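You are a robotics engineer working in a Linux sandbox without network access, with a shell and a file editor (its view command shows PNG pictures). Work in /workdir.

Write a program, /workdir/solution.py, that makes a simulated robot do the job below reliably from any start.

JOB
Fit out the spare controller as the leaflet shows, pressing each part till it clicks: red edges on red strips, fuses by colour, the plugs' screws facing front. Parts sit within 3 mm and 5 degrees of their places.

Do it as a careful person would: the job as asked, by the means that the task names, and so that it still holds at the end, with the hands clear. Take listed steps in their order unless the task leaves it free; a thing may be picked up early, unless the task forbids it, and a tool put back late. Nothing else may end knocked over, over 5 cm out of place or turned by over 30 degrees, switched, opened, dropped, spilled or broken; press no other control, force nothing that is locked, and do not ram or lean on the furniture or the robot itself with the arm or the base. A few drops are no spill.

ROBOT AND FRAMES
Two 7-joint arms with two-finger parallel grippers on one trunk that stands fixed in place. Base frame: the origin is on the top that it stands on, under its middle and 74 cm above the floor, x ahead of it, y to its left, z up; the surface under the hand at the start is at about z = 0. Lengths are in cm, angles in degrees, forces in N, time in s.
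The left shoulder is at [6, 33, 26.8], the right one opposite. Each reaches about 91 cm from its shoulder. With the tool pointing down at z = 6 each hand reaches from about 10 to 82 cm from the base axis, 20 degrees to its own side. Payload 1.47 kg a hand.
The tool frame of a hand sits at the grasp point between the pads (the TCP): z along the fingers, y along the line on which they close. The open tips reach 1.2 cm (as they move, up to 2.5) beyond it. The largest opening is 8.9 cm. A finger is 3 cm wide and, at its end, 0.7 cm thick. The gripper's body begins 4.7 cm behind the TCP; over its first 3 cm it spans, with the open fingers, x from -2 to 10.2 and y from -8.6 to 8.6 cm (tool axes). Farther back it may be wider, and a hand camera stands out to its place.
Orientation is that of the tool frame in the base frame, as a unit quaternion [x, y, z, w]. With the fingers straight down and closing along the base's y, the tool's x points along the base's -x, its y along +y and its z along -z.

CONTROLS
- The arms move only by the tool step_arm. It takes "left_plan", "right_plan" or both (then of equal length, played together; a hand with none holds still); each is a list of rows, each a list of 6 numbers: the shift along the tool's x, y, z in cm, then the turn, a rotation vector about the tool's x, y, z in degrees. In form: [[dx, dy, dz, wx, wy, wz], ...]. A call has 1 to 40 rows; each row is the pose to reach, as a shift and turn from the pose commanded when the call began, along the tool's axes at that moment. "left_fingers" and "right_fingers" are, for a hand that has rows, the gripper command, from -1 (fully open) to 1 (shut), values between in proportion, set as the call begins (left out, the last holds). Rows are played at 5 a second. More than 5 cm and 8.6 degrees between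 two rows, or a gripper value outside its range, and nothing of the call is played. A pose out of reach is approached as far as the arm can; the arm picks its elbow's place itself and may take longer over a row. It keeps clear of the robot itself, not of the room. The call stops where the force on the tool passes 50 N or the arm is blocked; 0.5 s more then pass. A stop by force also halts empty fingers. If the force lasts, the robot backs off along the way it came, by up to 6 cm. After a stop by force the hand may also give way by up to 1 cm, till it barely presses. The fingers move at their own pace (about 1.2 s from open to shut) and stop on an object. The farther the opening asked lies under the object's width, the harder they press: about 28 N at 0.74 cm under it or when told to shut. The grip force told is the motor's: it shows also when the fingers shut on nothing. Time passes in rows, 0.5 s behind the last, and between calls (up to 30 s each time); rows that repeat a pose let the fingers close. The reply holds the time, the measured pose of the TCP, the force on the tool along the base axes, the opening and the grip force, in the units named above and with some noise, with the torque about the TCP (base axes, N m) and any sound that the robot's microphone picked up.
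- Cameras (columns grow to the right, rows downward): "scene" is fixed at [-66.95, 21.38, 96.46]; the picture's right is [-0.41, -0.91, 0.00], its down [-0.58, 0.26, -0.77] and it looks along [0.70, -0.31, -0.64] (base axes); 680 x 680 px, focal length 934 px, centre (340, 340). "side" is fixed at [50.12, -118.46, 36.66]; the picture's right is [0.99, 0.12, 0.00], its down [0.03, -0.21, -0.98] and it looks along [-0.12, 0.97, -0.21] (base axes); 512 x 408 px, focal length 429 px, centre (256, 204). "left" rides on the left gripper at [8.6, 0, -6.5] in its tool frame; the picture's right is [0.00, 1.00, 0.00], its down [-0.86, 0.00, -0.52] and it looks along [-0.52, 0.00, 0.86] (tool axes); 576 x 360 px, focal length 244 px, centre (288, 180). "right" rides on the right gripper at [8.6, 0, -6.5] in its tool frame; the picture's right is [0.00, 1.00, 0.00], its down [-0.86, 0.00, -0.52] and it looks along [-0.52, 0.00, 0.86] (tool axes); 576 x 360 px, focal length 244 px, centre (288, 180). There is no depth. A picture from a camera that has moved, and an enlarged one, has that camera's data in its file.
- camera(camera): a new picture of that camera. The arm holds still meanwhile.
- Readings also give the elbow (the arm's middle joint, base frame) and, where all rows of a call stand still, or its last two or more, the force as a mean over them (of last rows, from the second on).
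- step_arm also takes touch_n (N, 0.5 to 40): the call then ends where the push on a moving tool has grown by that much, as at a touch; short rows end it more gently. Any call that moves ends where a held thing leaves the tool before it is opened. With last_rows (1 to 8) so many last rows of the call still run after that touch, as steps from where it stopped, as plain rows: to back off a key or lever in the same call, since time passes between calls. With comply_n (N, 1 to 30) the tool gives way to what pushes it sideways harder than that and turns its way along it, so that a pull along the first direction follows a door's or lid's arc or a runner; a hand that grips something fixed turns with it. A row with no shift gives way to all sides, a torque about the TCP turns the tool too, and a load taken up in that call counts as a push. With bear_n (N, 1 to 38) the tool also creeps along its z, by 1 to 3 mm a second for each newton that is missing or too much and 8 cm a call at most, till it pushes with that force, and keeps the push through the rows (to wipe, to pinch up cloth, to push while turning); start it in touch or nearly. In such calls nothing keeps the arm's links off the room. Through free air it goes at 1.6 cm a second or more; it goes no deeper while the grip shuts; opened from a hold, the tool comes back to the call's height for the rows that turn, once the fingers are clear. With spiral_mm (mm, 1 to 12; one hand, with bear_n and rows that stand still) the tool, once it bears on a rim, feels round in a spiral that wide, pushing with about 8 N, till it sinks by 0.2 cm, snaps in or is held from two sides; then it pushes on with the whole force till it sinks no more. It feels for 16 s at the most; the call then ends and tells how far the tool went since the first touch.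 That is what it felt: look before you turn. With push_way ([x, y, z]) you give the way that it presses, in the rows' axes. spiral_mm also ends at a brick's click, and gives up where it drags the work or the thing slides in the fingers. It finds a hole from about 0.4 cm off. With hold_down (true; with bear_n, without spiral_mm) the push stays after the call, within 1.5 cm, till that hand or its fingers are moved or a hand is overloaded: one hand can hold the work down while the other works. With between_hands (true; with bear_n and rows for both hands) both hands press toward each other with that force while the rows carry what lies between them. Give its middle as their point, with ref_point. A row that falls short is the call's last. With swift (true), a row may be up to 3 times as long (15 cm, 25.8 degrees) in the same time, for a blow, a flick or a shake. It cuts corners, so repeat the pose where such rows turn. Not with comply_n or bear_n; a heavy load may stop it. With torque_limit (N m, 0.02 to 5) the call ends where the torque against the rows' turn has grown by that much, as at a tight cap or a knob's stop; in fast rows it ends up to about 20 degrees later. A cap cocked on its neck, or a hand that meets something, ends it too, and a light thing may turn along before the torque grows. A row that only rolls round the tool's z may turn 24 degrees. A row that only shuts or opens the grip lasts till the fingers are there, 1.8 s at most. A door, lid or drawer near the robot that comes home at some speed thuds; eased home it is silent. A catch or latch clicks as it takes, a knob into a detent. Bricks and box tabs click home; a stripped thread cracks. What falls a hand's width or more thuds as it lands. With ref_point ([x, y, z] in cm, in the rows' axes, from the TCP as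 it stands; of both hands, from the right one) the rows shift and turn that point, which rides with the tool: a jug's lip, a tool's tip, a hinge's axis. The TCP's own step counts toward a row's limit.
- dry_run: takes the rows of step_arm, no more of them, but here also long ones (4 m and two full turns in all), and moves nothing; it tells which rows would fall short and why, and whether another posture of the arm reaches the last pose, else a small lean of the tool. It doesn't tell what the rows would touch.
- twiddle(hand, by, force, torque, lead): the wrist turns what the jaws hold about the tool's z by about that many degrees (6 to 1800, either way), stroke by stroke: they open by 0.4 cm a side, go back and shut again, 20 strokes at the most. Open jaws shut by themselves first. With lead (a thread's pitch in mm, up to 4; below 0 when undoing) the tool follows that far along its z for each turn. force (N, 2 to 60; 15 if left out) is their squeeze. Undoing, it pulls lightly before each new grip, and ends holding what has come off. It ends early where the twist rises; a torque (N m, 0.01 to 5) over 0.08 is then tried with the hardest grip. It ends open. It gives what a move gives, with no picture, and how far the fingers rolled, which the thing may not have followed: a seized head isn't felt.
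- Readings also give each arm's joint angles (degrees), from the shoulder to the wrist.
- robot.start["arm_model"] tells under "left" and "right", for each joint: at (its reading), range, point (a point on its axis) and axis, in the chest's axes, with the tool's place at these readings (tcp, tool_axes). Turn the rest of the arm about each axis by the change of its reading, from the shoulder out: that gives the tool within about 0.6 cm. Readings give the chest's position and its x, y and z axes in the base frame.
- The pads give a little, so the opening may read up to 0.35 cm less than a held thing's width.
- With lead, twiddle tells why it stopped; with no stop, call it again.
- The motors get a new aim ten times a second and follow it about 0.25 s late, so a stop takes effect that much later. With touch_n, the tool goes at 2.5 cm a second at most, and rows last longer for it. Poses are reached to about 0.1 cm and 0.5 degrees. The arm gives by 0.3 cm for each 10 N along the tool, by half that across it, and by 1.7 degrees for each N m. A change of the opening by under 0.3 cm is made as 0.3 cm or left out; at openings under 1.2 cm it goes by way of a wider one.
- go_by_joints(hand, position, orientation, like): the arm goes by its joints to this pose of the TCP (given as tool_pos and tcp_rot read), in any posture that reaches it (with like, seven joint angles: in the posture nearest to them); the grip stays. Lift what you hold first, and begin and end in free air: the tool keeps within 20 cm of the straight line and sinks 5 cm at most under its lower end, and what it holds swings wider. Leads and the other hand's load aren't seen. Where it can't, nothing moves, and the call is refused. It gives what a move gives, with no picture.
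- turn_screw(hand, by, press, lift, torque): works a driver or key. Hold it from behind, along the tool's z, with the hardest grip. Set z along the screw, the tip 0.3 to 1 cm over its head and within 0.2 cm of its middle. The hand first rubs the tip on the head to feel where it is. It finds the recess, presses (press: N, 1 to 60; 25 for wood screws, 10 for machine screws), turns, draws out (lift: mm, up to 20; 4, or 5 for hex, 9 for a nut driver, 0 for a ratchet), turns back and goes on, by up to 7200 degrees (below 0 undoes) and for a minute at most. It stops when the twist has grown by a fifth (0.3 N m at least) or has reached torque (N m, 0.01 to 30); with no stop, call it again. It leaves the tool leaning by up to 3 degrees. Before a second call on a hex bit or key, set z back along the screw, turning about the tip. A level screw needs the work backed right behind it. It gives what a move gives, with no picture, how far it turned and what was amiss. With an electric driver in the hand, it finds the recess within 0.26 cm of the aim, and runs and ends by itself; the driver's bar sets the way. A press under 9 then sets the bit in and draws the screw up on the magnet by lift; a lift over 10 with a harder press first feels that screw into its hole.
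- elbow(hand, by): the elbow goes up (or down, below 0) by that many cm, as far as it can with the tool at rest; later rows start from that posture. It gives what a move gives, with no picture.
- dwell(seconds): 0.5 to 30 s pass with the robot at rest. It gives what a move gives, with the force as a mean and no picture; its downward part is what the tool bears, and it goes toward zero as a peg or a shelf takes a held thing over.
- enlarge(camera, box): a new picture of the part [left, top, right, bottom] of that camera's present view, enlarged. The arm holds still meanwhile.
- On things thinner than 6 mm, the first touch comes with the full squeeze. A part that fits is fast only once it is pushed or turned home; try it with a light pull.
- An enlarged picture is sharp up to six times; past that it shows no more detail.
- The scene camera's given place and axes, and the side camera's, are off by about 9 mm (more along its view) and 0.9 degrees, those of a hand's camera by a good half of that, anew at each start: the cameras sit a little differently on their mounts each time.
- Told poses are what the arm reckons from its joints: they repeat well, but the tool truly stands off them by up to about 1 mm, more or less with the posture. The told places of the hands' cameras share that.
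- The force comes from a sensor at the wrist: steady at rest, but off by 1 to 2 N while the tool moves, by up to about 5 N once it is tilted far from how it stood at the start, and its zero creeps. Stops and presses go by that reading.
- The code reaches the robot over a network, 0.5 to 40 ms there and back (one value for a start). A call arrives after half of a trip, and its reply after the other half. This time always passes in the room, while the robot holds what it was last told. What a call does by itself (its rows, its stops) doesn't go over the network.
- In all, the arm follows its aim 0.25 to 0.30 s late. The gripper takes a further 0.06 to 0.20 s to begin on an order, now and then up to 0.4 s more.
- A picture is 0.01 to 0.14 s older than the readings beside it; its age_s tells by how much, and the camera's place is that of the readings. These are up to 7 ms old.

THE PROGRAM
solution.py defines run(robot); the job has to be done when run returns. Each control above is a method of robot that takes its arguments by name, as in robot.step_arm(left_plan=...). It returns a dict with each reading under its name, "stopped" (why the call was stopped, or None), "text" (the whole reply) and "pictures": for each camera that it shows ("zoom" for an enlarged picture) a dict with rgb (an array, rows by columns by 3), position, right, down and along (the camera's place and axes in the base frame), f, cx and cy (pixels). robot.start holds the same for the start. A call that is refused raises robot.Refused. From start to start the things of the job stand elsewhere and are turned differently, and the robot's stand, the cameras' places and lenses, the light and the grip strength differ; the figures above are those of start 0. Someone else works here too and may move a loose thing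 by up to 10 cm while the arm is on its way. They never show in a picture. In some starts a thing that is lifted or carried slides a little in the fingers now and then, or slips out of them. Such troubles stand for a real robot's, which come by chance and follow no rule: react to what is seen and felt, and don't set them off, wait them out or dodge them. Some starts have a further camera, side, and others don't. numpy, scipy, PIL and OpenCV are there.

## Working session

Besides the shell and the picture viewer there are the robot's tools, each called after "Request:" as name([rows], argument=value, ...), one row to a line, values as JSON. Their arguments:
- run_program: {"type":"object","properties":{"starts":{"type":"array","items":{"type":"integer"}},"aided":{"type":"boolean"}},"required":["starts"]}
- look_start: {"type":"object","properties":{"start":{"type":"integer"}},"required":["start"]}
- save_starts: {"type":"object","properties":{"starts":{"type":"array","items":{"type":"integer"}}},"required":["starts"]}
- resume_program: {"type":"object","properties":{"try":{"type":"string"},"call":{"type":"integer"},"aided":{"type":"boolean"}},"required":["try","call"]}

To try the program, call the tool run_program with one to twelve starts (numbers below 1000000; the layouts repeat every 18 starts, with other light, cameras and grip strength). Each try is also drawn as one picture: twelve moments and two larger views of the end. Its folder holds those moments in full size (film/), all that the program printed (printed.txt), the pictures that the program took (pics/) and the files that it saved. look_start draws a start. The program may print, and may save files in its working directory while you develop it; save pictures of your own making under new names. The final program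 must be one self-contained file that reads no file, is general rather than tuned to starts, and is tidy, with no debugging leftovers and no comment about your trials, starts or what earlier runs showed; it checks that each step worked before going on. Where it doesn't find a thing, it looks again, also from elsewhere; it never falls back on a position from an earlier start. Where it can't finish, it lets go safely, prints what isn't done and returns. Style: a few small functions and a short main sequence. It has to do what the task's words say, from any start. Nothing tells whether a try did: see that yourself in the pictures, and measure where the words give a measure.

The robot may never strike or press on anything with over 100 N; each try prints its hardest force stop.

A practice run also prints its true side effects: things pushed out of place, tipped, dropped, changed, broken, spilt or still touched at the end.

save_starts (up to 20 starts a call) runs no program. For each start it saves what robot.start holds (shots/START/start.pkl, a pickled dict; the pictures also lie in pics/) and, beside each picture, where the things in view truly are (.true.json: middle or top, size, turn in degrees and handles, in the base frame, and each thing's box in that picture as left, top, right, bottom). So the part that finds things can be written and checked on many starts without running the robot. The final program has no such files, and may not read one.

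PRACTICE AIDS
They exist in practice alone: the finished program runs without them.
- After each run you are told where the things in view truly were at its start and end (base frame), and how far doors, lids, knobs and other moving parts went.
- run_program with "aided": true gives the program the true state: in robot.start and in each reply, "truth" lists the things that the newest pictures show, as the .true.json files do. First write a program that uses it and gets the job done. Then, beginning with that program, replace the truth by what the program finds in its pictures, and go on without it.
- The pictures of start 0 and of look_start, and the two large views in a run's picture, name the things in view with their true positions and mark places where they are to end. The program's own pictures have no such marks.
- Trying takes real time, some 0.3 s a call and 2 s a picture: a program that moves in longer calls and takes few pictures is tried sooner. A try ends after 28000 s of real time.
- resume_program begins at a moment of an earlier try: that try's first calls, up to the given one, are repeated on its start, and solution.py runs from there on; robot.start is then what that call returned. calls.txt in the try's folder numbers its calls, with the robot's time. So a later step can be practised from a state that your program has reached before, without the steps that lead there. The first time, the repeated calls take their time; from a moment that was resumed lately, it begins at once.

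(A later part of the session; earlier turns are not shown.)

View /workdir/v/scenes0.png

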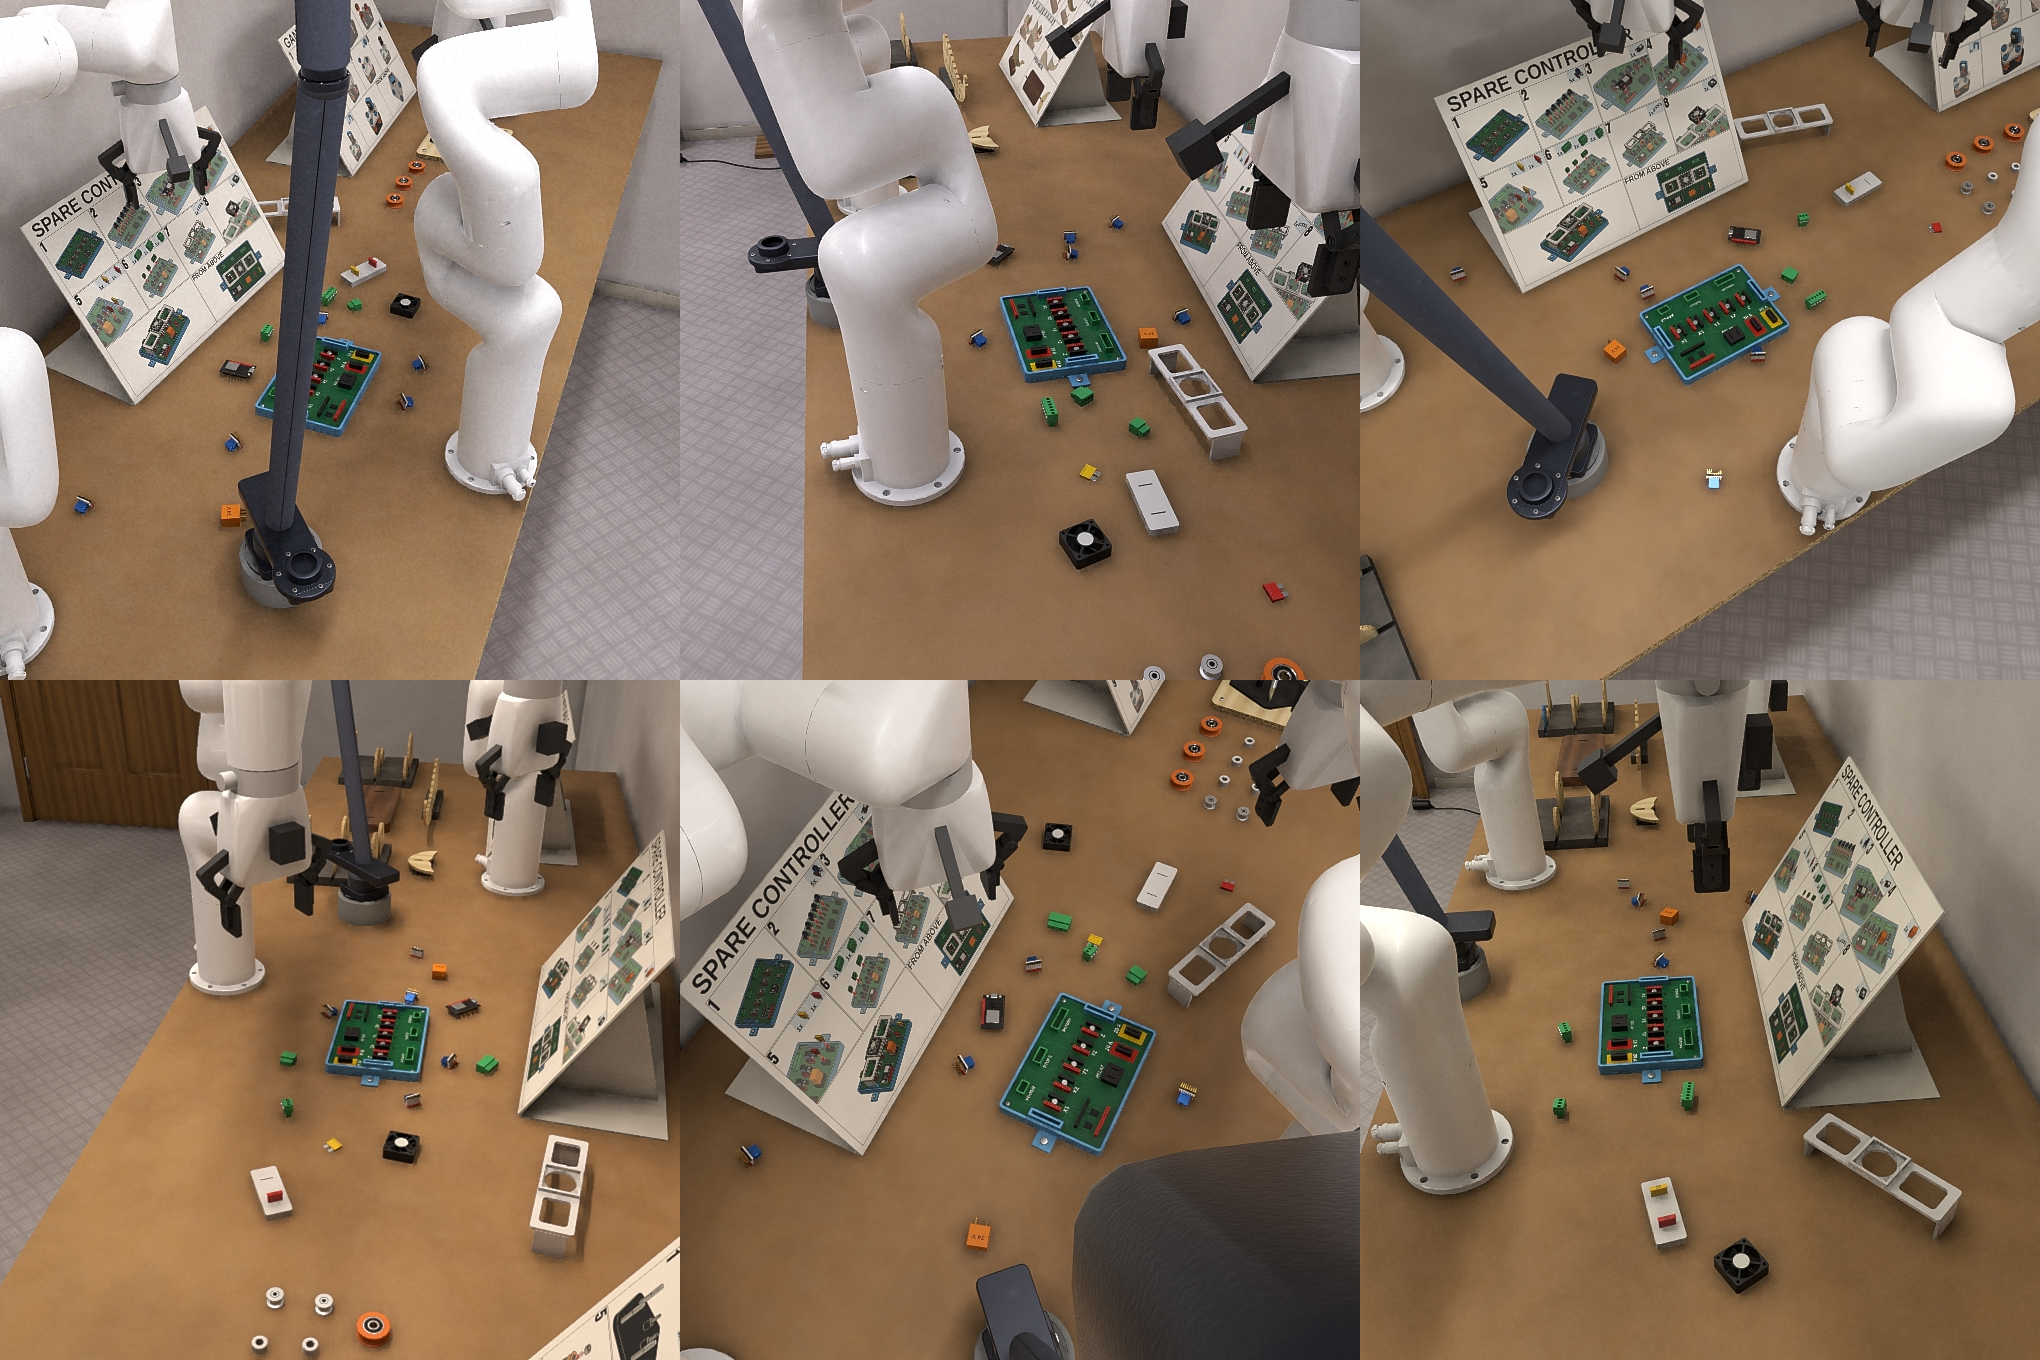

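View /workdir/v/scenes1.png

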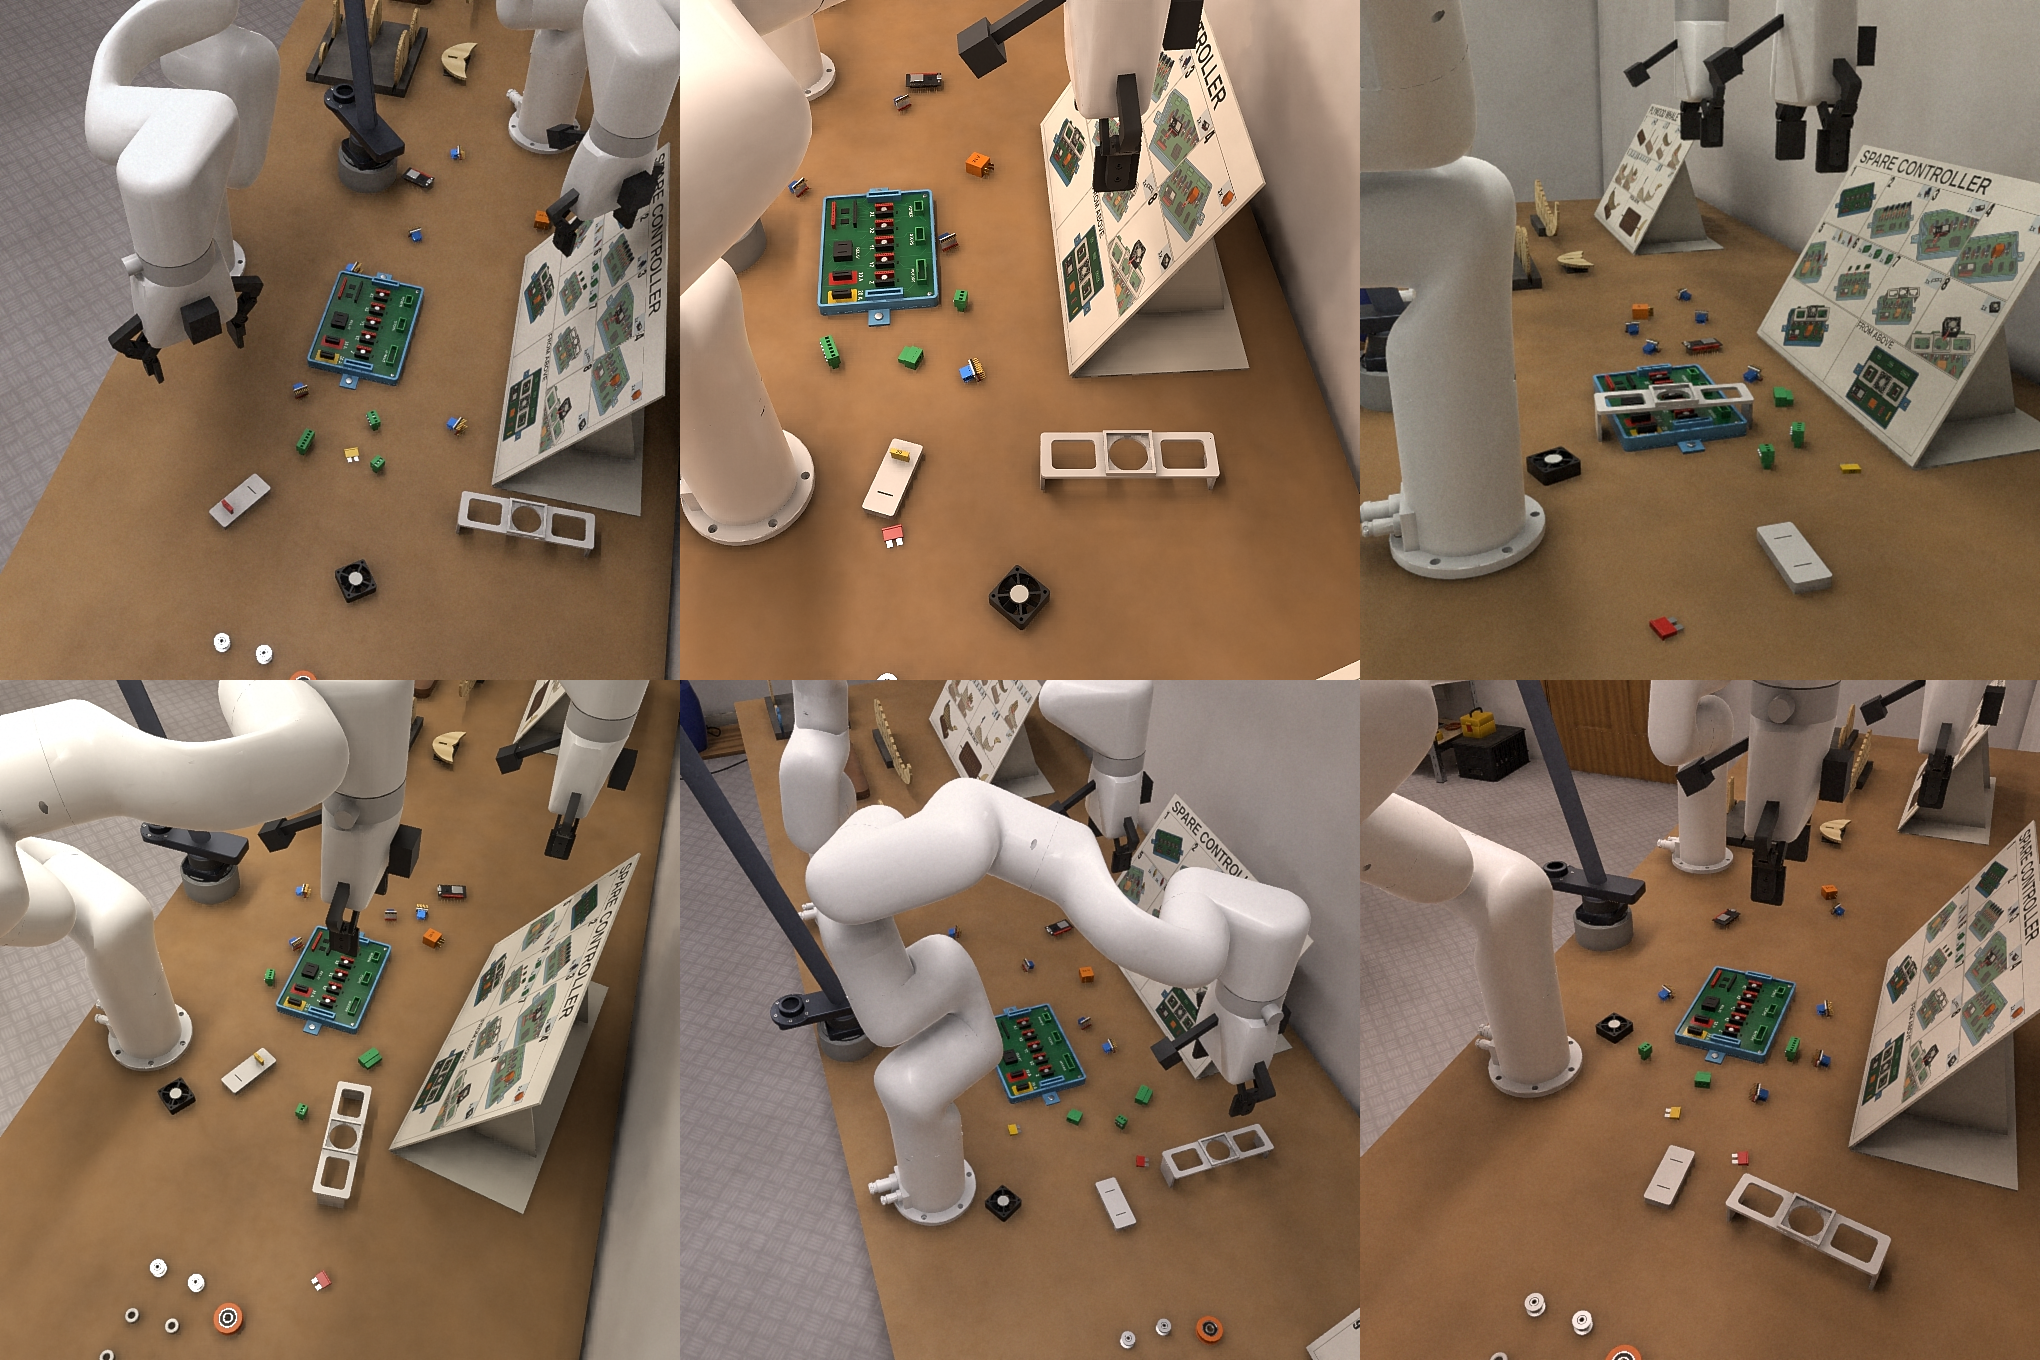

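View /workdir/v/scenes2.png

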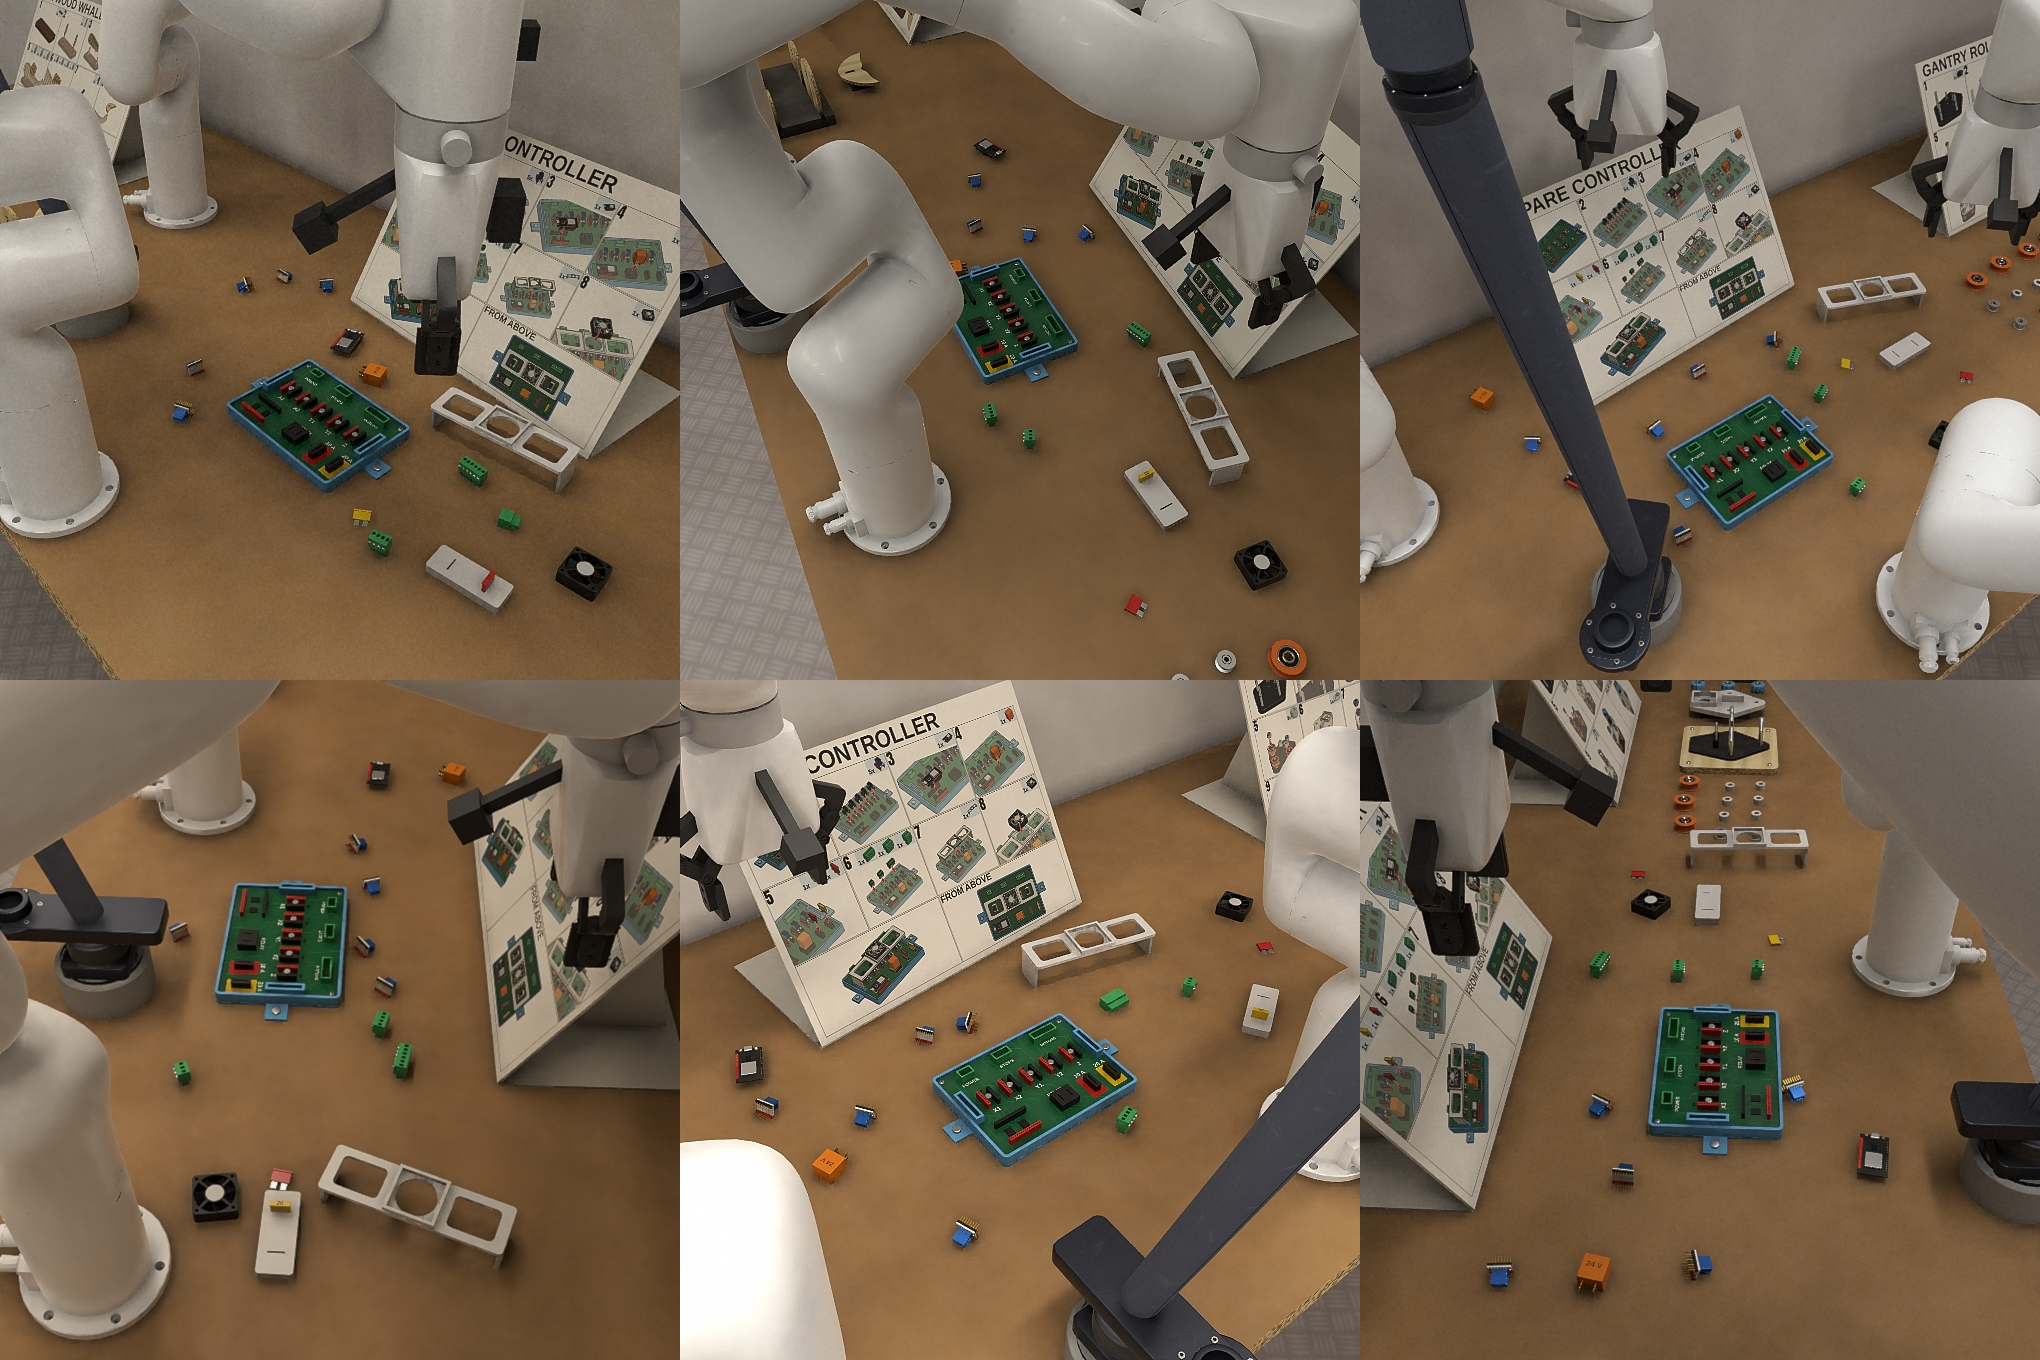

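```bash
cd /workdir; cat > summ2.py <<'E'
import json,glob,pickle,collections
import matplotlib
E
cat > summ2.py <<'E'
import json,glob,pickle,collections
A=collections.defaultdict(list)
for s in range(18):
    th={}
    for f in glob.glob(f'shots/{s}/pics/*.true.json'):
        for t in json.load(open(f))['things']:
            th[(t['name'],tuple(t['centre']))]=t
    st=pickle.load(open(f'shots/{s}/start.pkl','rb'))
    print(s,len(th),st['left_tool_pos'],st['right_tool_pos'],[ (c,round(p['f'])) for c,p in st['pictures'].items()], st['chest position'], st['arm_model']['left']['point'][0], st['arm_model']['right']['point'][0])
    for k,t in th.items(): A[t['name']].append((s,t))
for n,L in A.items():
    print(n,collections.Counter(t['tilt'] for s,t in L), set(tuple(t['size']) for s,t in L))
    print('   x',min(t['centre'][0] for s,t in L),max(t['centre'][0] for s,t in L),'y',min(t['centre'][1] for s,t in L),max(t['centre'][1] for s,t in L))
print([(s,t['centre'][:2],t['yaw']) for s,t in A['controller leaflet']])
E
python3 summ2.py
```

```text
0 16 [49.49, -2.43, 26.5] [46.06, -47.99, 34.96] [('scene', 934), ('right', 244), ('left', 244), ('side', 429)] [-0.01, 0.0, 26.8] [6.0, 33.0, 0.0] [6.0, -33.0, 0.0]
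1 16 [38.72, -5.59, 28.82] [35.89, -51.75, 35.08] [('scene', 792), ('right', 244), ('left', 244), ('side', 491)] [0.0, -0.01, 26.78] [6.0, 33.0, 0.0] [6.0, -33.0, 0.0]
2 16 [46.24, 1.79, 30.05] [54.97, -33.01, 30.05] [('scene', 772), ('right', 244), ('left', 244), ('side', 415)] [-0.0, 0.01, 26.8] [6.0, 33.0, 0.0] [6.0, -33.0, 0.0]
3 16 [39.04, -2.81, 33.51] [42.98, -46.62, 30.26] [('scene', 934), ('right', 244), ('left', 244), ('side', 560)] [0.0, -0.0, 26.8] [6.0, 33.0, 0.0] [6.0, -33.0, 0.0]
4 16 [38.93, -4.45, 28.7] [42.54, -47.68, 24.18] [('scene', 808), ('right', 244), ('left', 244), ('side', 539)] [0.0, 0.01, 26.8] [6.0, 33.0, 0.0] [6.0, -33.0, 0.0]
5 16 [44.35, 13.16, 25.0] [35.92, -29.22, 33.95] [('scene', 761), ('right', 244), ('left', 244), ('side', 560)] [0.0, 0.01, 26.79] [6.0, 33.0, 0.0] [6.0, -33.0, 0.0]
6 16 [45.93, 5.5, 24.51] [40.42, -46.59, 26.6] [('scene', 934), ('right', 244), ('left', 244), ('side', 560)] [0.02, -0.0, 26.81] [6.0, 33.0, 0.0] [6.0, -33.0, 0.0]
7 16 [42.93, 17.22, 29.05] [39.88, -23.55, 32.21] [('scene', 874), ('right', 244), ('left', 244), ('side', 405)] [0.01, 0.0, 26.8] [6.0, 33.0, 0.0] [6.0, -33.0, 0.0]
8 16 [42.48, 18.29, 27.39] [41.5, -20.48, 29.2] [('scene', 823), ('right', 244), ('left', 244), ('side', 527)] [0.01, -0.01, 26.8] [6.0, 33.0, 0.0] [6.0, -33.0, 0.0]
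9 16 [55.82, 2.32, 27.01] [36.94, -27.87, 33.04] [('scene', 701), ('right', 244), ('left', 244), ('side', 560)] [0.0, -0.0, 26.8] [6.0, 33.0, 0.0] [6.0, -33.0, 0.0]
10 16 [46.28, 1.04, 29.3] [41.91, -45.74, 27.61] [('scene', 836), ('right', 244), ('left', 244), ('side', 560)] [-0.01, 0.02, 26.8] [6.0, 33.0, 0.0] [6.0, -33.0, 0.0]
11 16 [49.0, 3.24, 31.91] [36.76, -28.14, 32.69] [('scene', 693), ('right', 244), ('left', 244), ('side', 528)] [-0.0, -0.01, 26.79] [6.0, 33.0, 0.0] [6.0, -33.0, 0.0]
12 16 [50.67, -0.3, 29.29] [43.44, -39.61, 28.11] [('scene', 805), ('right', 244), ('left', 244), ('side', 560)] [-0.0, -0.0, 26.79] [6.0, 33.0, 0.0] [6.0, -33.0, 0.0]
13 16 [51.12, 2.08, 25.16] [42.19, -38.7, 24.78] [('scene', 798), ('right', 244), ('left', 244), ('side', 533)] [0.0, -0.01, 26.79] [6.0, 33.0, 0.0] [6.0, -33.0, 0.0]
14 16 [38.36, 7.96, 34.33] [39.64, -33.78, 28.54] [('scene', 771), ('right', 244), ('left', 244), ('side', 500)] [-0.01, -0.01, 26.81] [6.0, 33.0, 0.0] [6.0, -33.0, 0.0]
15 16 [41.03, 21.58, 28.24] [44.03, -14.18, 25.94] [('scene', 934), ('right', 244), ('left', 244), ('side', 466)] [-0.01, 0.02, 26.81] [6.0, 33.0, 0.0] [6.0, -33.0, 0.0]
16 16 [45.98, 5.33, 24.17] [24.15, -68.69, 28.34] [('scene', 882), ('right', 244), ('left', 244), ('side', 560)] [0.0, -0.0, 26.81] [6.0, 33.0, 0.0] [6.0, -33.0, 0.0]
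17 16 [46.24, 1.74, 31.59] [35.88, -39.88, 33.79] [('scene', 862), ('right', 244), ('left', 244), ('side', 509)] [0.01, 0.0, 26.8] [6.0, 33.0, 0.0] [6.0, -33.0, 0.0]
stepper driver Counter({105: 89, 99: 1}) {(1.6, 2.0, 2.3)}
   x 1.8 50.9 y -33.1 28.6
processor board Counter({0: 18}) {(5.1, 2.9, 1.3)}
   x 6.0 49.2 y -14.9 40.5
relay Counter({90: 18}) {(2.3, 1.8, 3.2)}
   x 10.3 44.5 y -16.8 41.0
red fuse Counter({87: 13, 0: 5}) {(0.5, 1.9, 1.9)}
   x 18.8 57.1 y -57.9 -23.6
yellow fuse Counter({87: 10, 0: 8}) {(0.5, 1.9, 1.9)}
   x 20.7 56.0 y -44.0 -22.7
small terminal plug Counter({0: 15, 90: 3}) {(1.5, 1.3, 2.1)}
   x 10.1 53.7 y -44.9 -12.3
medium terminal plug Counter({0: 11, 90: 7}) {(2.0, 1.3, 2.1)}
   x 17.2 44.3 y -39.2 -5.1
large terminal plug Counter({0: 12, 90: 6}) {(3.0, 1.3, 2.1)}
   x 13.4 51.5 y -34.8 -9.8
fan bridge Counter({0: 18}) {(16.6, 4.8, 4.3)}
   x 25.1 76.0 y -56.7 -16.7
fan Counter({0: 18}) {(4.0, 4.0, 1.5)}
   x 12.9 66.2 y -56.8 -22.8
controller leaflet Counter({0: 17}) {(42.0, 19.3, 26.5)}
   x 46.3 61.4 y -19.0 9.6
fuse holder Counter({0: 17}) {(8.0, 3.2, 1.1)}
   x 19.9 57.5 y -55.1 -29.2
spacer Counter({0: 1}) {(1.6, 1.6, 1.0)}
   x 23.8 23.8 y -69.5 -69.5
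belt idler Counter({0: 1}) {(1.8, 1.8, 1.2)}
   x 24.0 24.0 y -63.5 -63.5
[(0, [56.4, -1.9], -54.0), (1, [60.8, -8.0], -95.0), (2, [46.3, 8.1], -43.0), (3, [55.2, 2.0], -50.0), (4, [49.0, 3.0], -43.0), (5, [53.6, -9.3], -90.0), (6, [51.2, 4.7], -42.0), (7, [49.0, -2.8], -92.0), (8, [57.4, -13.0], -90.0), (9, [58.0, -19.0], -97.0), (10, [61.4, -5.7], -87.0), (11, [57.8, -11.8], -88.0), (12, [57.1, -3.5], -49.0), (13, [60.9, -14.4], -93.0), (14, [48.9, 7.3], -40.0), (15, [50.5, 9.6], -89.0), (17, [59.8, -15.2], -90.0)]
```

```bash
cd /workdir; cat > solution.py <<'E'
import numpy as np, pickle
from PIL import Image
def run(robot):
    s=robot.start
    print(s.get('truth'))
    for n,box in enumerate([[60,0,400,340],[70,60,200,190],[170,30,300,160],[260,10,390,140],[100,140,230,270],[200,110,330,240],[280,110,400,230],[150,180,280,310],[270,250,440,400]]):
        r=robot.enlarge(camera='scene',box=box)
        p=r['pictures']['zoom']
        print({k:(v if k!='rgb' else v.shape) for k,v in p.items()}, r['time'])
    r=robot.enlarge(camera='left',box=[0,0,288,180]); print(r['text']); p=r['pictures']['zoom'];print({k:(v if k!='rgb' else v.shape) for k,v in p.items()}, r['time'])
    r=robot.enlarge(camera='left',box=[0,0,100,100]); p=r['pictures']['zoom'];print({k:(v if k!='rgb' else v.shape) for k,v in p.items()}, r['time'])
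    r=robot.enlarge(camera='left',box=[0,0,576,360]); p=r['pictures']['zoom'];print({k:(v if k!='rgb' else v.shape) for k,v in p.items()}, r['time'])
    r=robot.enlarge(camera='left',box=[0,0,40,40]); p=r['pictures']['zoom'];print({k:(v if k!='rgb' else v.shape) for k,v in p.items()}, r['time'])
    r=robot.step_arm(left_plan=[[0,0,-1,0,0,0]]); print(r['text'], list(r), list(r.get('pictures',{})))
    r=robot.dry_run(left_plan=[[0,0,-1,0,0,0],[0,0,-100,0,0,0]]); print(r['text'], r)
E
```

```text
(no output)
```

Request:
run_program(starts=[2], aided=true)

```text
start 2: the program crashed; ended at 0 s after 1 calls; force stops 0; side effects: none; picture: runs/002_start2/film.png
truly, at the start (base frame, cm): stepper driver middle [28.8, -2.8, 0.7], turned 42.0 degrees; stepper driver middle [25.4, 26.1, 0.7], turned 37.0 degrees; stepper driver middle [31.3, 1.9, 0.7], turned -27.0 degrees; stepper driver middle [1.8, -19.0, 0.7], turned -169.0 degrees; stepper driver middle [21.7, -21.1, 0.8], turned 16.0 degrees; processor board middle [43.1, -14.9, 0.7], turned -86.0 degrees; relay middle [17.6, -0.8, 0.9], turned -29.0 degrees; red fuse middle [52.3, -44.4, 0.2], turned 108.0 degrees; yellow fuse middle [56.0, -29.9, 1.4], turned -41.0 degrees; small terminal plug middle [48.1, -23.5, 1.1], turned -66.0 degrees; medium terminal plug middle [37.2, -23.2, 0.7], turned -110.0 degrees; large terminal plug middle [32.9, -27.7, 1.1], turned -43.0 degrees; fan bridge middle [67.1, -16.7, 2.2], turned 118.0 degrees; fan middle [29.0, -42.8, 0.8], turned -40.0 degrees; controller leaflet middle [46.3, 8.1, 13.3], turned -43.0 degrees; fuse holder middle [57.5, -31.3, 0.6], turned -41.0 degrees
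truly, at the end (base frame, cm): stepper driver middle [28.8, -2.8, 0.7], turned 42.0 degrees; stepper driver middle [25.4, 26.1, 0.7], turned 37.0 degrees; stepper driver middle [31.3, 1.9, 0.7], turned -27.0 degrees; stepper driver middle [1.8, -19.0, 0.7], turned -169.0 degrees; stepper driver middle [21.7, -21.1, 0.8], turned 16.0 degrees; processor board middle [43.1, -14.9, 0.7], turned -86.0 degrees; relay middle [17.6, -0.8, 0.9], turned -29.0 degrees; red fuse middle [52.3, -44.4, 0.2], turned 108.0 degrees; yellow fuse middle [56.0, -29.9, 1.4], turned -41.0 degrees; small terminal plug middle [48.1, -23.5, 1.1], turned -66.0 degrees; medium terminal plug middle [37.2, -23.2, 0.7], turned -110.0 degrees; large terminal plug middle [32.9, -27.7, 1.1], turned -43.0 degrees; fan bridge middle [67.1, -16.7, 2.2], turned 118.0 degrees; fan middle [29.0, -42.8, 0.8], turned -40.0 degrees; controller leaflet middle [46.3, 8.1, 13.3], turned -43.0 degrees; fuse holder middle [57.5, -31.3, 0.6], turned -41.0 degrees
 105, 'foot_top_z': [-0.3, 1.8]}, {'name': 'stepper driver', 'centre': [25.4, 26.1, 0.7], 'size': [1.6, 2.0, 2.3], 'yaw': 37.0, 'tilt': 105, 'foot_top_z': [-0.3, 1.8]}, {'name': 'stepper driver', 'centre': [31.3, 1.9, 0.7], 'size': [1.6, 2.0, 2.3], 'yaw': -27.0, 'tilt': 105, 'foot_top_z': [-0.3, 1.8]}, {'name': 'stepper driver', 'centre': [1.8, -19.0, 0.7], 'size': [1.6, 2.0, 2.3], 'yaw': -169.0, 'tilt': 105, 'foot_top_z': [-0.3, 1.8]}, {'name': 'stepper driver', 'centre': [21.7, -21.1, 0.8], 'size': [1.6, 2.0, 2.3], 'yaw': 16.0, 'tilt': 99, 'foot_top_z': [-0.2, 1.7]}, {'name': 'processor board', 'centre': [43.1, -14.9, 0.7], 'size': [5.1, 2.9, 1.3], 'yaw': -86.0, 'tilt': 0, 'foot_top_z': [0.0, 1.3]}, {'name': 'relay', 'centre': [17.6, -0.8, 0.9], 'size':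 [2.3, 1.8, 3.2], 'yaw': -29.0, 'tilt': 90, 'foot_top_z': [0.0, 1.8]}, {'name': 'red fuse', 'centre': [52.3, -44.4, 0.2], 'size': [0.5, 1.9, 1.9], 'yaw': 108.0, 'tilt': 87, 'foot_top_z': [-0.1, 0.5]}, {'name': 'yellow fuse', 'centre': [56.0, -29.9, 1.4], 'size': [0.5, 1.9, 1.9], 'yaw': -41.0, 'tilt': 0, 'foot_top_z': [0.5, 2.4]}, {'name': 'small terminal plug', 'centre': [48.1, -23.5, 1.1], 'size': [1.5, 1.3, 2.1], 'yaw': -66.0, 'tilt': 0, 'foot_top_z': [0.0, 2.1]}, {'name': 'medium terminal plug', 'centre': [37.2, -23.2, 0.7], 'size': [2.0, 1.3, 2.1], 'yaw': -110.0, 'tilt': 90, 'foot_top_z': [0.0, 1.3]}, {'name': 'large terminal plug', 'centre': [32.9, -27.7, 1.1], 'size': [3.0, 1.3, 2.1], 'yaw': -43.0, 'tilt': 0, 'foot_top_z': [0.0, 2.1]}, {'name': 'fan bridge', 'centre': [67.1, -16.7, 2.2], 'size': [16.6, 4.8, 4.3], 'yaw': 118.0, 'tilt': 0, 'foot_top_z': [0.0, 4.3]}, {'name': 'fan', 'centre': [29.0, -42.8, 0.8], 'size': [4.0, 4.0, 1.5], 'yaw': -40.0, 'tilt': 0, 'foot_top_z': [0.0, 1.5]}, {'name': 'controller leaflet', 'centre': [46.3, 8.1, 13.3], 'size': [42.0, 19.3, 26.5], 'yaw': -43.0, 'tilt': 0, 'foot_top_z': [0.0, 26.5]}, {'name': 'fuse holder', 'centre': [57.5, -31.3, 0.6], 'size': [8.0, 3.2, 1.1], 'yaw': -41.0, 'tilt': 0, 'foot_top_z': [0.0, 1.1]}]
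Traceback (most recent call last):
  File "solution.py", line 9, in run
    print({k:(v if k!='rgb' else v.shape) for k,v in p.items()}, r['time'])
                                                                 ~^^^^^^^^
KeyError: 'time'
```

```bash
cd /workdir; cat > solution.py <<'E'
import numpy as np, pickle
def run(robot):
    s=robot.start
    log=open('dbg.txt','w')
    def z(cam,box):
        r=robot.enlarge(camera=cam,box=box)
        p=r['pictures']['zoom']
        print(box,{k:(v if k!='rgb' else v.shape) for k,v in p.items()}, list(r),file=log)
    for n,box in enumerate([[60,0,400,340],[70,60,200,190],[170,30,300,160],[260,10,390,140],[100,140,230,270],[200,110,330,240],[280,110,400,230],[150,180,280,310],[270,250,440,400]]):
        z('scene',box)
    for box in ([0,0,288,180],[0,0,100,100],[0,0,576,360],[0,0,40,40]): z('left',box)
    r=robot.step_arm(left_plan=[[0,0,-1,0,0,0]]); print(r['text'], list(r), list(r.get('pictures',{})),file=log)
    r=robot.dry_run(left_plan=[[0,0,-1,0,0,0],[0,0,-100,0,0,0]]); print(r,file=log)
    log.close()
E
```

```text
(no output)
```

Request:
run_program(starts=[2])

```text
start 2: the program ran to its end; ended at 1 s after 15 calls; force stops 0; side effects: none; picture: runs/003_start2/film.png
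truly, at the start (base frame, cm): stepper driver middle [28.8, -2.8, 0.7], turned 42.0 degrees; stepper driver middle [25.4, 26.1, 0.7], turned 37.0 degrees; stepper driver middle [31.3, 1.9, 0.7], turned -27.0 degrees; stepper driver middle [1.8, -19.0, 0.7], turned -169.0 degrees; stepper driver middle [21.7, -21.1, 0.8], turned 16.0 degrees; processor board middle [43.1, -14.9, 0.7], turned -86.0 degrees; relay middle [17.6, -0.8, 0.9], turned -29.0 degrees; red fuse middle [52.3, -44.4, 0.2], turned 108.0 degrees; yellow fuse middle [56.0, -29.9, 1.4], turned -41.0 degrees; small terminal plug middle [48.1, -23.5, 1.1], turned -66.0 degrees; medium terminal plug middle [37.2, -23.2, 0.7], turned -110.0 degrees; large terminal plug middle [32.9, -27.7, 1.1], turned -43.0 degrees; fan bridge middle [67.1, -16.7, 2.2], turned 118.0 degrees; fan middle [29.0, -42.8, 0.8], turned -40.0 degrees; controller leaflet middle [46.3, 8.1, 13.3], turned -43.0 degrees; fuse holder middle [57.5, -31.3, 0.6], turned -41.0 degrees
truly, at the end (base frame, cm): stepper driver middle [28.8, -2.8, 0.7], turned 42.0 degrees; stepper driver middle [25.4, 26.1, 0.7], turned 37.0 degrees; stepper driver middle [31.3, 1.9, 0.7], turned -27.0 degrees; stepper driver middle [1.8, -19.0, 0.7], turned -169.0 degrees; stepper driver middle [21.7, -21.1, 0.8], turned 16.0 degrees; processor board middle [43.1, -14.9, 0.7], turned -86.0 degrees; relay middle [17.6, -0.8, 0.9], turned -29.0 degrees; red fuse middle [52.3, -44.4, 0.2], turned 108.0 degrees; yellow fuse middle [56.0, -29.9, 1.4], turned -41.0 degrees; small terminal plug middle [48.1, -23.5, 1.1], turned -66.0 degrees; medium terminal plug middle [37.2, -23.2, 0.7], turned -110.0 degrees; large terminal plug middle [32.9, -27.7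, 1.1], turned -43.0 degrees; fan bridge middle [67.1, -16.7, 2.2], turned 118.0 degrees; fan middle [29.0, -42.8, 0.8], turned -40.0 degrees; controller leaflet middle [46.3, 8.1, 13.3], turned -43.0 degrees; fuse holder middle [57.5, -31.3, 0.6], turned -41.0 degrees
```

```bash
cd /workdir; ls runs/* runs/*/pics; cat runs/003*/dbg.txt | cut -c1-700; cat runs/003*/calls.txt
```

```text
runs/002_start2:
calls.txt
film
film.png
pics
printed.txt
solution.py

runs/002_start2/pics:
000_left.json
000_left.png
000_right.json
000_right.png
000_scene.json
000_scene.png
000_side.json
000_side.png
001_zoom.json
001_zoom.png

runs/003_start2:
calls.txt
dbg.txt
film
film.png
pics
printed.txt
solution.py

runs/003_start2/pics:
000_left.json
000_left.png
000_right.json
000_right.png
000_scene.json
000_scene.png
000_side.json
000_side.png
001_zoom.json
001_zoom.png
002_zoom.json
002_zoom.png
003_zoom.json
003_zoom.png
004_zoom.json
004_zoom.png
005_zoom.json
005_zoom.png
006_zoom.json
006_zoom.png
007_zoom.json
007_zoom.png
008_zoom.json
008_zoom.png
009_zoom.json
009_zoom.png
010_zoom.json
010_zoom.png
011_zoom.json
011_zoom.png
012_zoom.json
012_zoom.png
013_zoom.json
013_zoom.png
[60, 0, 400, 340] {'position': array([-34.73, -25.03,  94.51]), 'right': array([ 0.212 , -0.9773,  0.    ]), 'down': array([-0.8164, -0.1771, -0.5497]), 'along': array([ 0.5372,  0.1166, -0.8354]), 'f': 1544.2, 'cx': 560.0, 'cy': 680.0, 'age_s': 0.042, 'rgb': (680, 680, 3)} ['stopped', 'text', '2.00 times; it has an f, cx and cy of its own', 'pictures']
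[70, 60, 200, 190] {'position': array([-34.73, -25.03,  94.51]), 'right': array([ 0.212 , -0.9773,  0.    ]), 'down': array([-0.8164, -0.1771, -0.5497]), 'along': array([ 0.5372,  0.1166, -0.8354]), 'f': 4038.6, 'cx': 1412.3, 'cy': 1464.6, 'age_s': 0.039, 'rgb': (680, 680, 3)} ['stopped', 'text', '5.23 times; it has an f, cx and cy of its own', 'pictures']
[170, 30, 300, 160] {'position': array([-34.73, -25.03,  94.51]), 'right': array([ 0.212 , -0.9773,  0.    ]), 'down': array([-0.8164, -0.1771, -0.5497]), 'along': array([ 0.5372,  0.1166, -0.8354]), 'f': 4038.6, 'cx': 889.2, 'cy': 1621.5, 'age_s': 0.036, 'rgb': (680, 680, 3)} ['stopped', 'text', '5.23 times; it has an f, cx and cy of its own', 'pictures']
[260, 10, 390, 140] {'position': array([-34.73, -25.03,  94.51]), 'right': array([ 0.212 , -0.9773,  0.    ]), 'down': array([-0.8164, -0.1771, -0.5497]), 'along': array([ 0.5372,  0.1166, -0.8354]), 'f': 4038.6, 'cx': 418.5, 'cy': 1726.2, 'age_s': 0.023, 'rgb': (680, 680, 3)} ['stopped', 'text', '5.23 times; it has an f, cx and cy of its own', 'pictures']
[100, 140, 230, 270] {'position': array([-34.73, -25.03,  94.51]), 'right': array([ 0.212 , -0.9773,  0.    ]), 'down': array([-0.8164, -0.1771, -0.5497]), 'along': array([ 0.5372,  0.1166, -0.8354]), 'f': 4038.6, 'cx': 1255.4, 'cy': 1046.2, 'age_s': 0.043, 'rgb': (680, 680, 3)} ['stopped', 'text', '5.23 times; it has an f, cx and cy of its own', 'pictures']
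[200, 110, 330, 240] {'position': array([-34.73, -25.03,  94.51]), 'right': array([ 0.212 , -0.9773,  0.    ]), 'down': array([-0.8164, -0.1771, -0.5497]), 'along': array([ 0.5372,  0.1166, -0.8354]), 'f': 4038.6, 'cx': 732.3, 'cy': 1203.1, 'age_s': 0.039, 'rgb': (680, 680, 3)} ['stopped', 'text', '5.23 times; it has an f, cx and cy of its own', 'pictures']
[280, 110, 400, 230] {'position': array([-34.73, -25.03,  94.51]), 'right': array([ 0.212 , -0.9773,  0.    ]), 'down': array([-0.8164, -0.1771, -0.5497]), 'along': array([ 0.5372,  0.1166, -0.8354]), 'f': 4375.2, 'cx': 340.0, 'cy': 1303.3, 'age_s': 0.046, 'rgb': (680, 680, 3)} ['stopped', 'text', '5.67 times; it has an f, cx and cy of its own', 'pictures']
[150, 180, 280, 310] {'position': array([-34.73, -25.03,  94.51]), 'right': array([ 0.212 , -0.9773,  0.    ]), 'down': array([-0.8164, -0.1771, -0.5497]), 'along': array([ 0.5372,  0.1166, -0.8354]), 'f': 4038.6, 'cx': 993.8, 'cy': 836.9, 'age_s': 0.033, 'rgb': (680, 680, 3)} ['stopped', 'text', '5.23 times; it has an f, cx and cy of its own', 'pictures']
[270, 250, 440, 400] {'position': array([-34.73, -25.03,  94.51]), 'right': array([ 0.212 , -0.9773,  0.    ]), 'down': array([-0.8164, -0.1771, -0.5497]), 'along': array([ 0.5372,  0.1166, -0.8354]), 'f': 3088.4, 'cx': 280.0, 'cy': 400.0, 'age_s': 0.04, 'rgb': (680, 680, 3)} ['stopped', 'text', '4.00 times; it has an f, cx and cy of its own', 'pictures']
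[0, 0, 288, 180] {'position': array([37.59,  1.75, 36.52]), 'right': array([ 2.e-04,  1.e+00, -2.e-04]), 'down': array([ 0.8564, -0.    ,  0.5163]), 'along': array([ 5.163e-01, -4.000e-04, -8.564e-01]), 'f': 487.1, 'cx': 576.0, 'cy': 360.0, 'age_s': 0.023, 'rgb': (360, 576, 3)} ['stopped', 'text', '2.00 times; it has an f, cx and cy of its own', 'pictures']
[0, 0, 100, 100] {'position': array([37.59,  1.75, 36.52]), 'right': array([ 2.e-04,  1.e+00, -2.e-04]), 'down': array([ 0.8564, -0.    ,  0.5163]), 'along': array([ 5.163e-01, -4.000e-04, -8.564e-01]), 'f': 876.7, 'cx': 1036.8, 'cy': 648.0, 'age_s': 0.033, 'rgb': (360, 576, 3)} ['stopped', 'text', '3.60 times; it has an f, cx and cy of its own', 'pictures']
[0, 0, 576, 360] {'position': array([37.59,  1.75, 36.52]), 'right': array([ 2.e-04,  1.e+00, -2.e-04]), 'down': array([ 0.8564, -0.    ,  0.5163]), 'along': array([ 5.163e-01, -4.000e-04, -8.564e-01]), 'f': 243.5, 'cx': 288.0, 'cy': 180.0, 'age_s': 0.02, 'rgb': (360, 576, 3)} ['stopped', 'text', '1.00 times; it has an f, cx and cy of its own', 'pictures']
[0, 0, 40, 40] {'position': array([37.59,  1.75, 36.52]), 'right': array([ 2.e-04,  1.e+00, -3.e-04]), 'down': array([ 0.8564, -0.    ,  0.5163]), 'along': array([ 5.163e-01, -4.000e-04, -8.564e-01]), 'f': 2191.8, 'cx': 2592.0, 'cy': 1620.0, 'age_s': 0.05, 'rgb': (360, 576, 3)} ['stopped', 'text', '9.00 times; it has an f, cx and cy of its own', 'pictures']
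time: 1.1
left_tool_pos: [46.21, 1.81, 31.02]
left_tcp_rot: [0.0, 1.0, 0.0, 0.0]
left_wrist_force: [0.0, 0.0, 0.1]
left_wrist_torque: [-0.01, 0.01, -0.01]
left_opening: 8.89
left_finger_force: 0.1
left_joint angles: [22.7, 6.0, 16.0, 96.5, -1.7, 77.7, -141.0]
left_elbow: [12.9, 28.51, 55.4]
right_tool_pos: [54.97, -33.01, 30.05]
right_tcp_rot: [0.0, 1.0, 0.0, 0.001]
right_wrist_force: [-0.2, -0.1, 0.0]
right_wrist_torque: [0.02, -0.02, 0.0]
right_opening: 8.89
right_finger_force: 0.1
right_joint angles: [102.9, -29.9, -85.3, 101.1, -30.0, 82.6, -157.4]
right_elbow: [14.3, -45.72, 52.4]
left joints allow a turn about the tool's z of: [30.0, -310.0]
chest position: [-0.0, 0.01, 26.8]
chest axes: [[1.0, 0.0, 0.0], [0.0, 1.0, 0.0], [0.0, 0.0, 1.0]] ['stopped', 'text', 'time', 'left_tool_pos', 'left_tcp_rot', 'left_wrist_force', 'left_wrist_torque', 'left_opening', 'left_finger_force', 'left_joint angles', 'left_elbow', 'right_tool_pos', 'right_tcp_rot', 'right_wrist_force', 'right_wrist_torque', 'right_opening', 'right_finger_force', 'right_joint angles', 'right_elbow', "left joints allow a turn about the tool's z of", 'chest position', 'chest axes', 'pictures'] []
{'stopped': None, 'text': 'left hand would fall short: row 2 (row 2: the arm is stretched; short by 80.6 cm and 0.0 degrees; no clear posture reaches the last pose from here)', 'left hand would fall short': 'row 2 (row 2: the arm is stretched; short by 80.6 cm and 0.0 degrees; no clear posture reaches the last pose from here)', 'pictures': {}}
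1 0.1 s enlarge
2 0.1 s enlarge
3 0.1 s enlarge
4 0.1 s enlarge
5 0.2 s enlarge
6 0.2 s enlarge
7 0.2 s enlarge
8 0.3 s enlarge
9 0.3 s enlarge
10 0.3 s enlarge
11 0.3 s enlarge
12 0.4 s enlarge
13 0.4 s enlarge
14 1.1 s step_arm
15 1.2 s dry_run
```

```bash
cd /workdir; cat > mont.py <<'E'
import sys
from PIL import Image, ImageDraw
def mont(files,out,cols=3,scale=1.0,label=True):
    ims=[Image.open(f).convert('RGB') if isinstance(f,str) else Image.fromarray(f) for f in files]
    w=max(i.width for i in ims);h=max(i.height for i in ims)
    rows=(len(ims)+cols-1)//cols
    W=Image.new('RGB',(w*min(cols,len(ims)),h*rows))
    for k,i in enumerate(ims):
        W.paste(i,((k%cols)*w,(k//cols)*h))
        if label: ImageDraw.Draw(W).text(((k%cols)*w+3,(k//cols)*h+3),files[k].split('/')[-1] if isinstance(files[k],str) else str(k),fill=(255,255,0))
    if scale!=1: W=W.resize((int(W.width*scale),int(W.height*scale)),Image.LANCZOS)
    W.save(out)
if __name__=='__main__':
    mont(sys.argv[4:],sys.argv[1],int(sys.argv[2]),float(sys.argv[3]))
E
python3 mont.py v/a.png 3 0.9 runs/003*/pics/00[2-7]_zoom.png;  python3 mont.py v/b.png 2 1 runs/003*/pics/00[19]_zoom.png
```

```text
(no output)
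```

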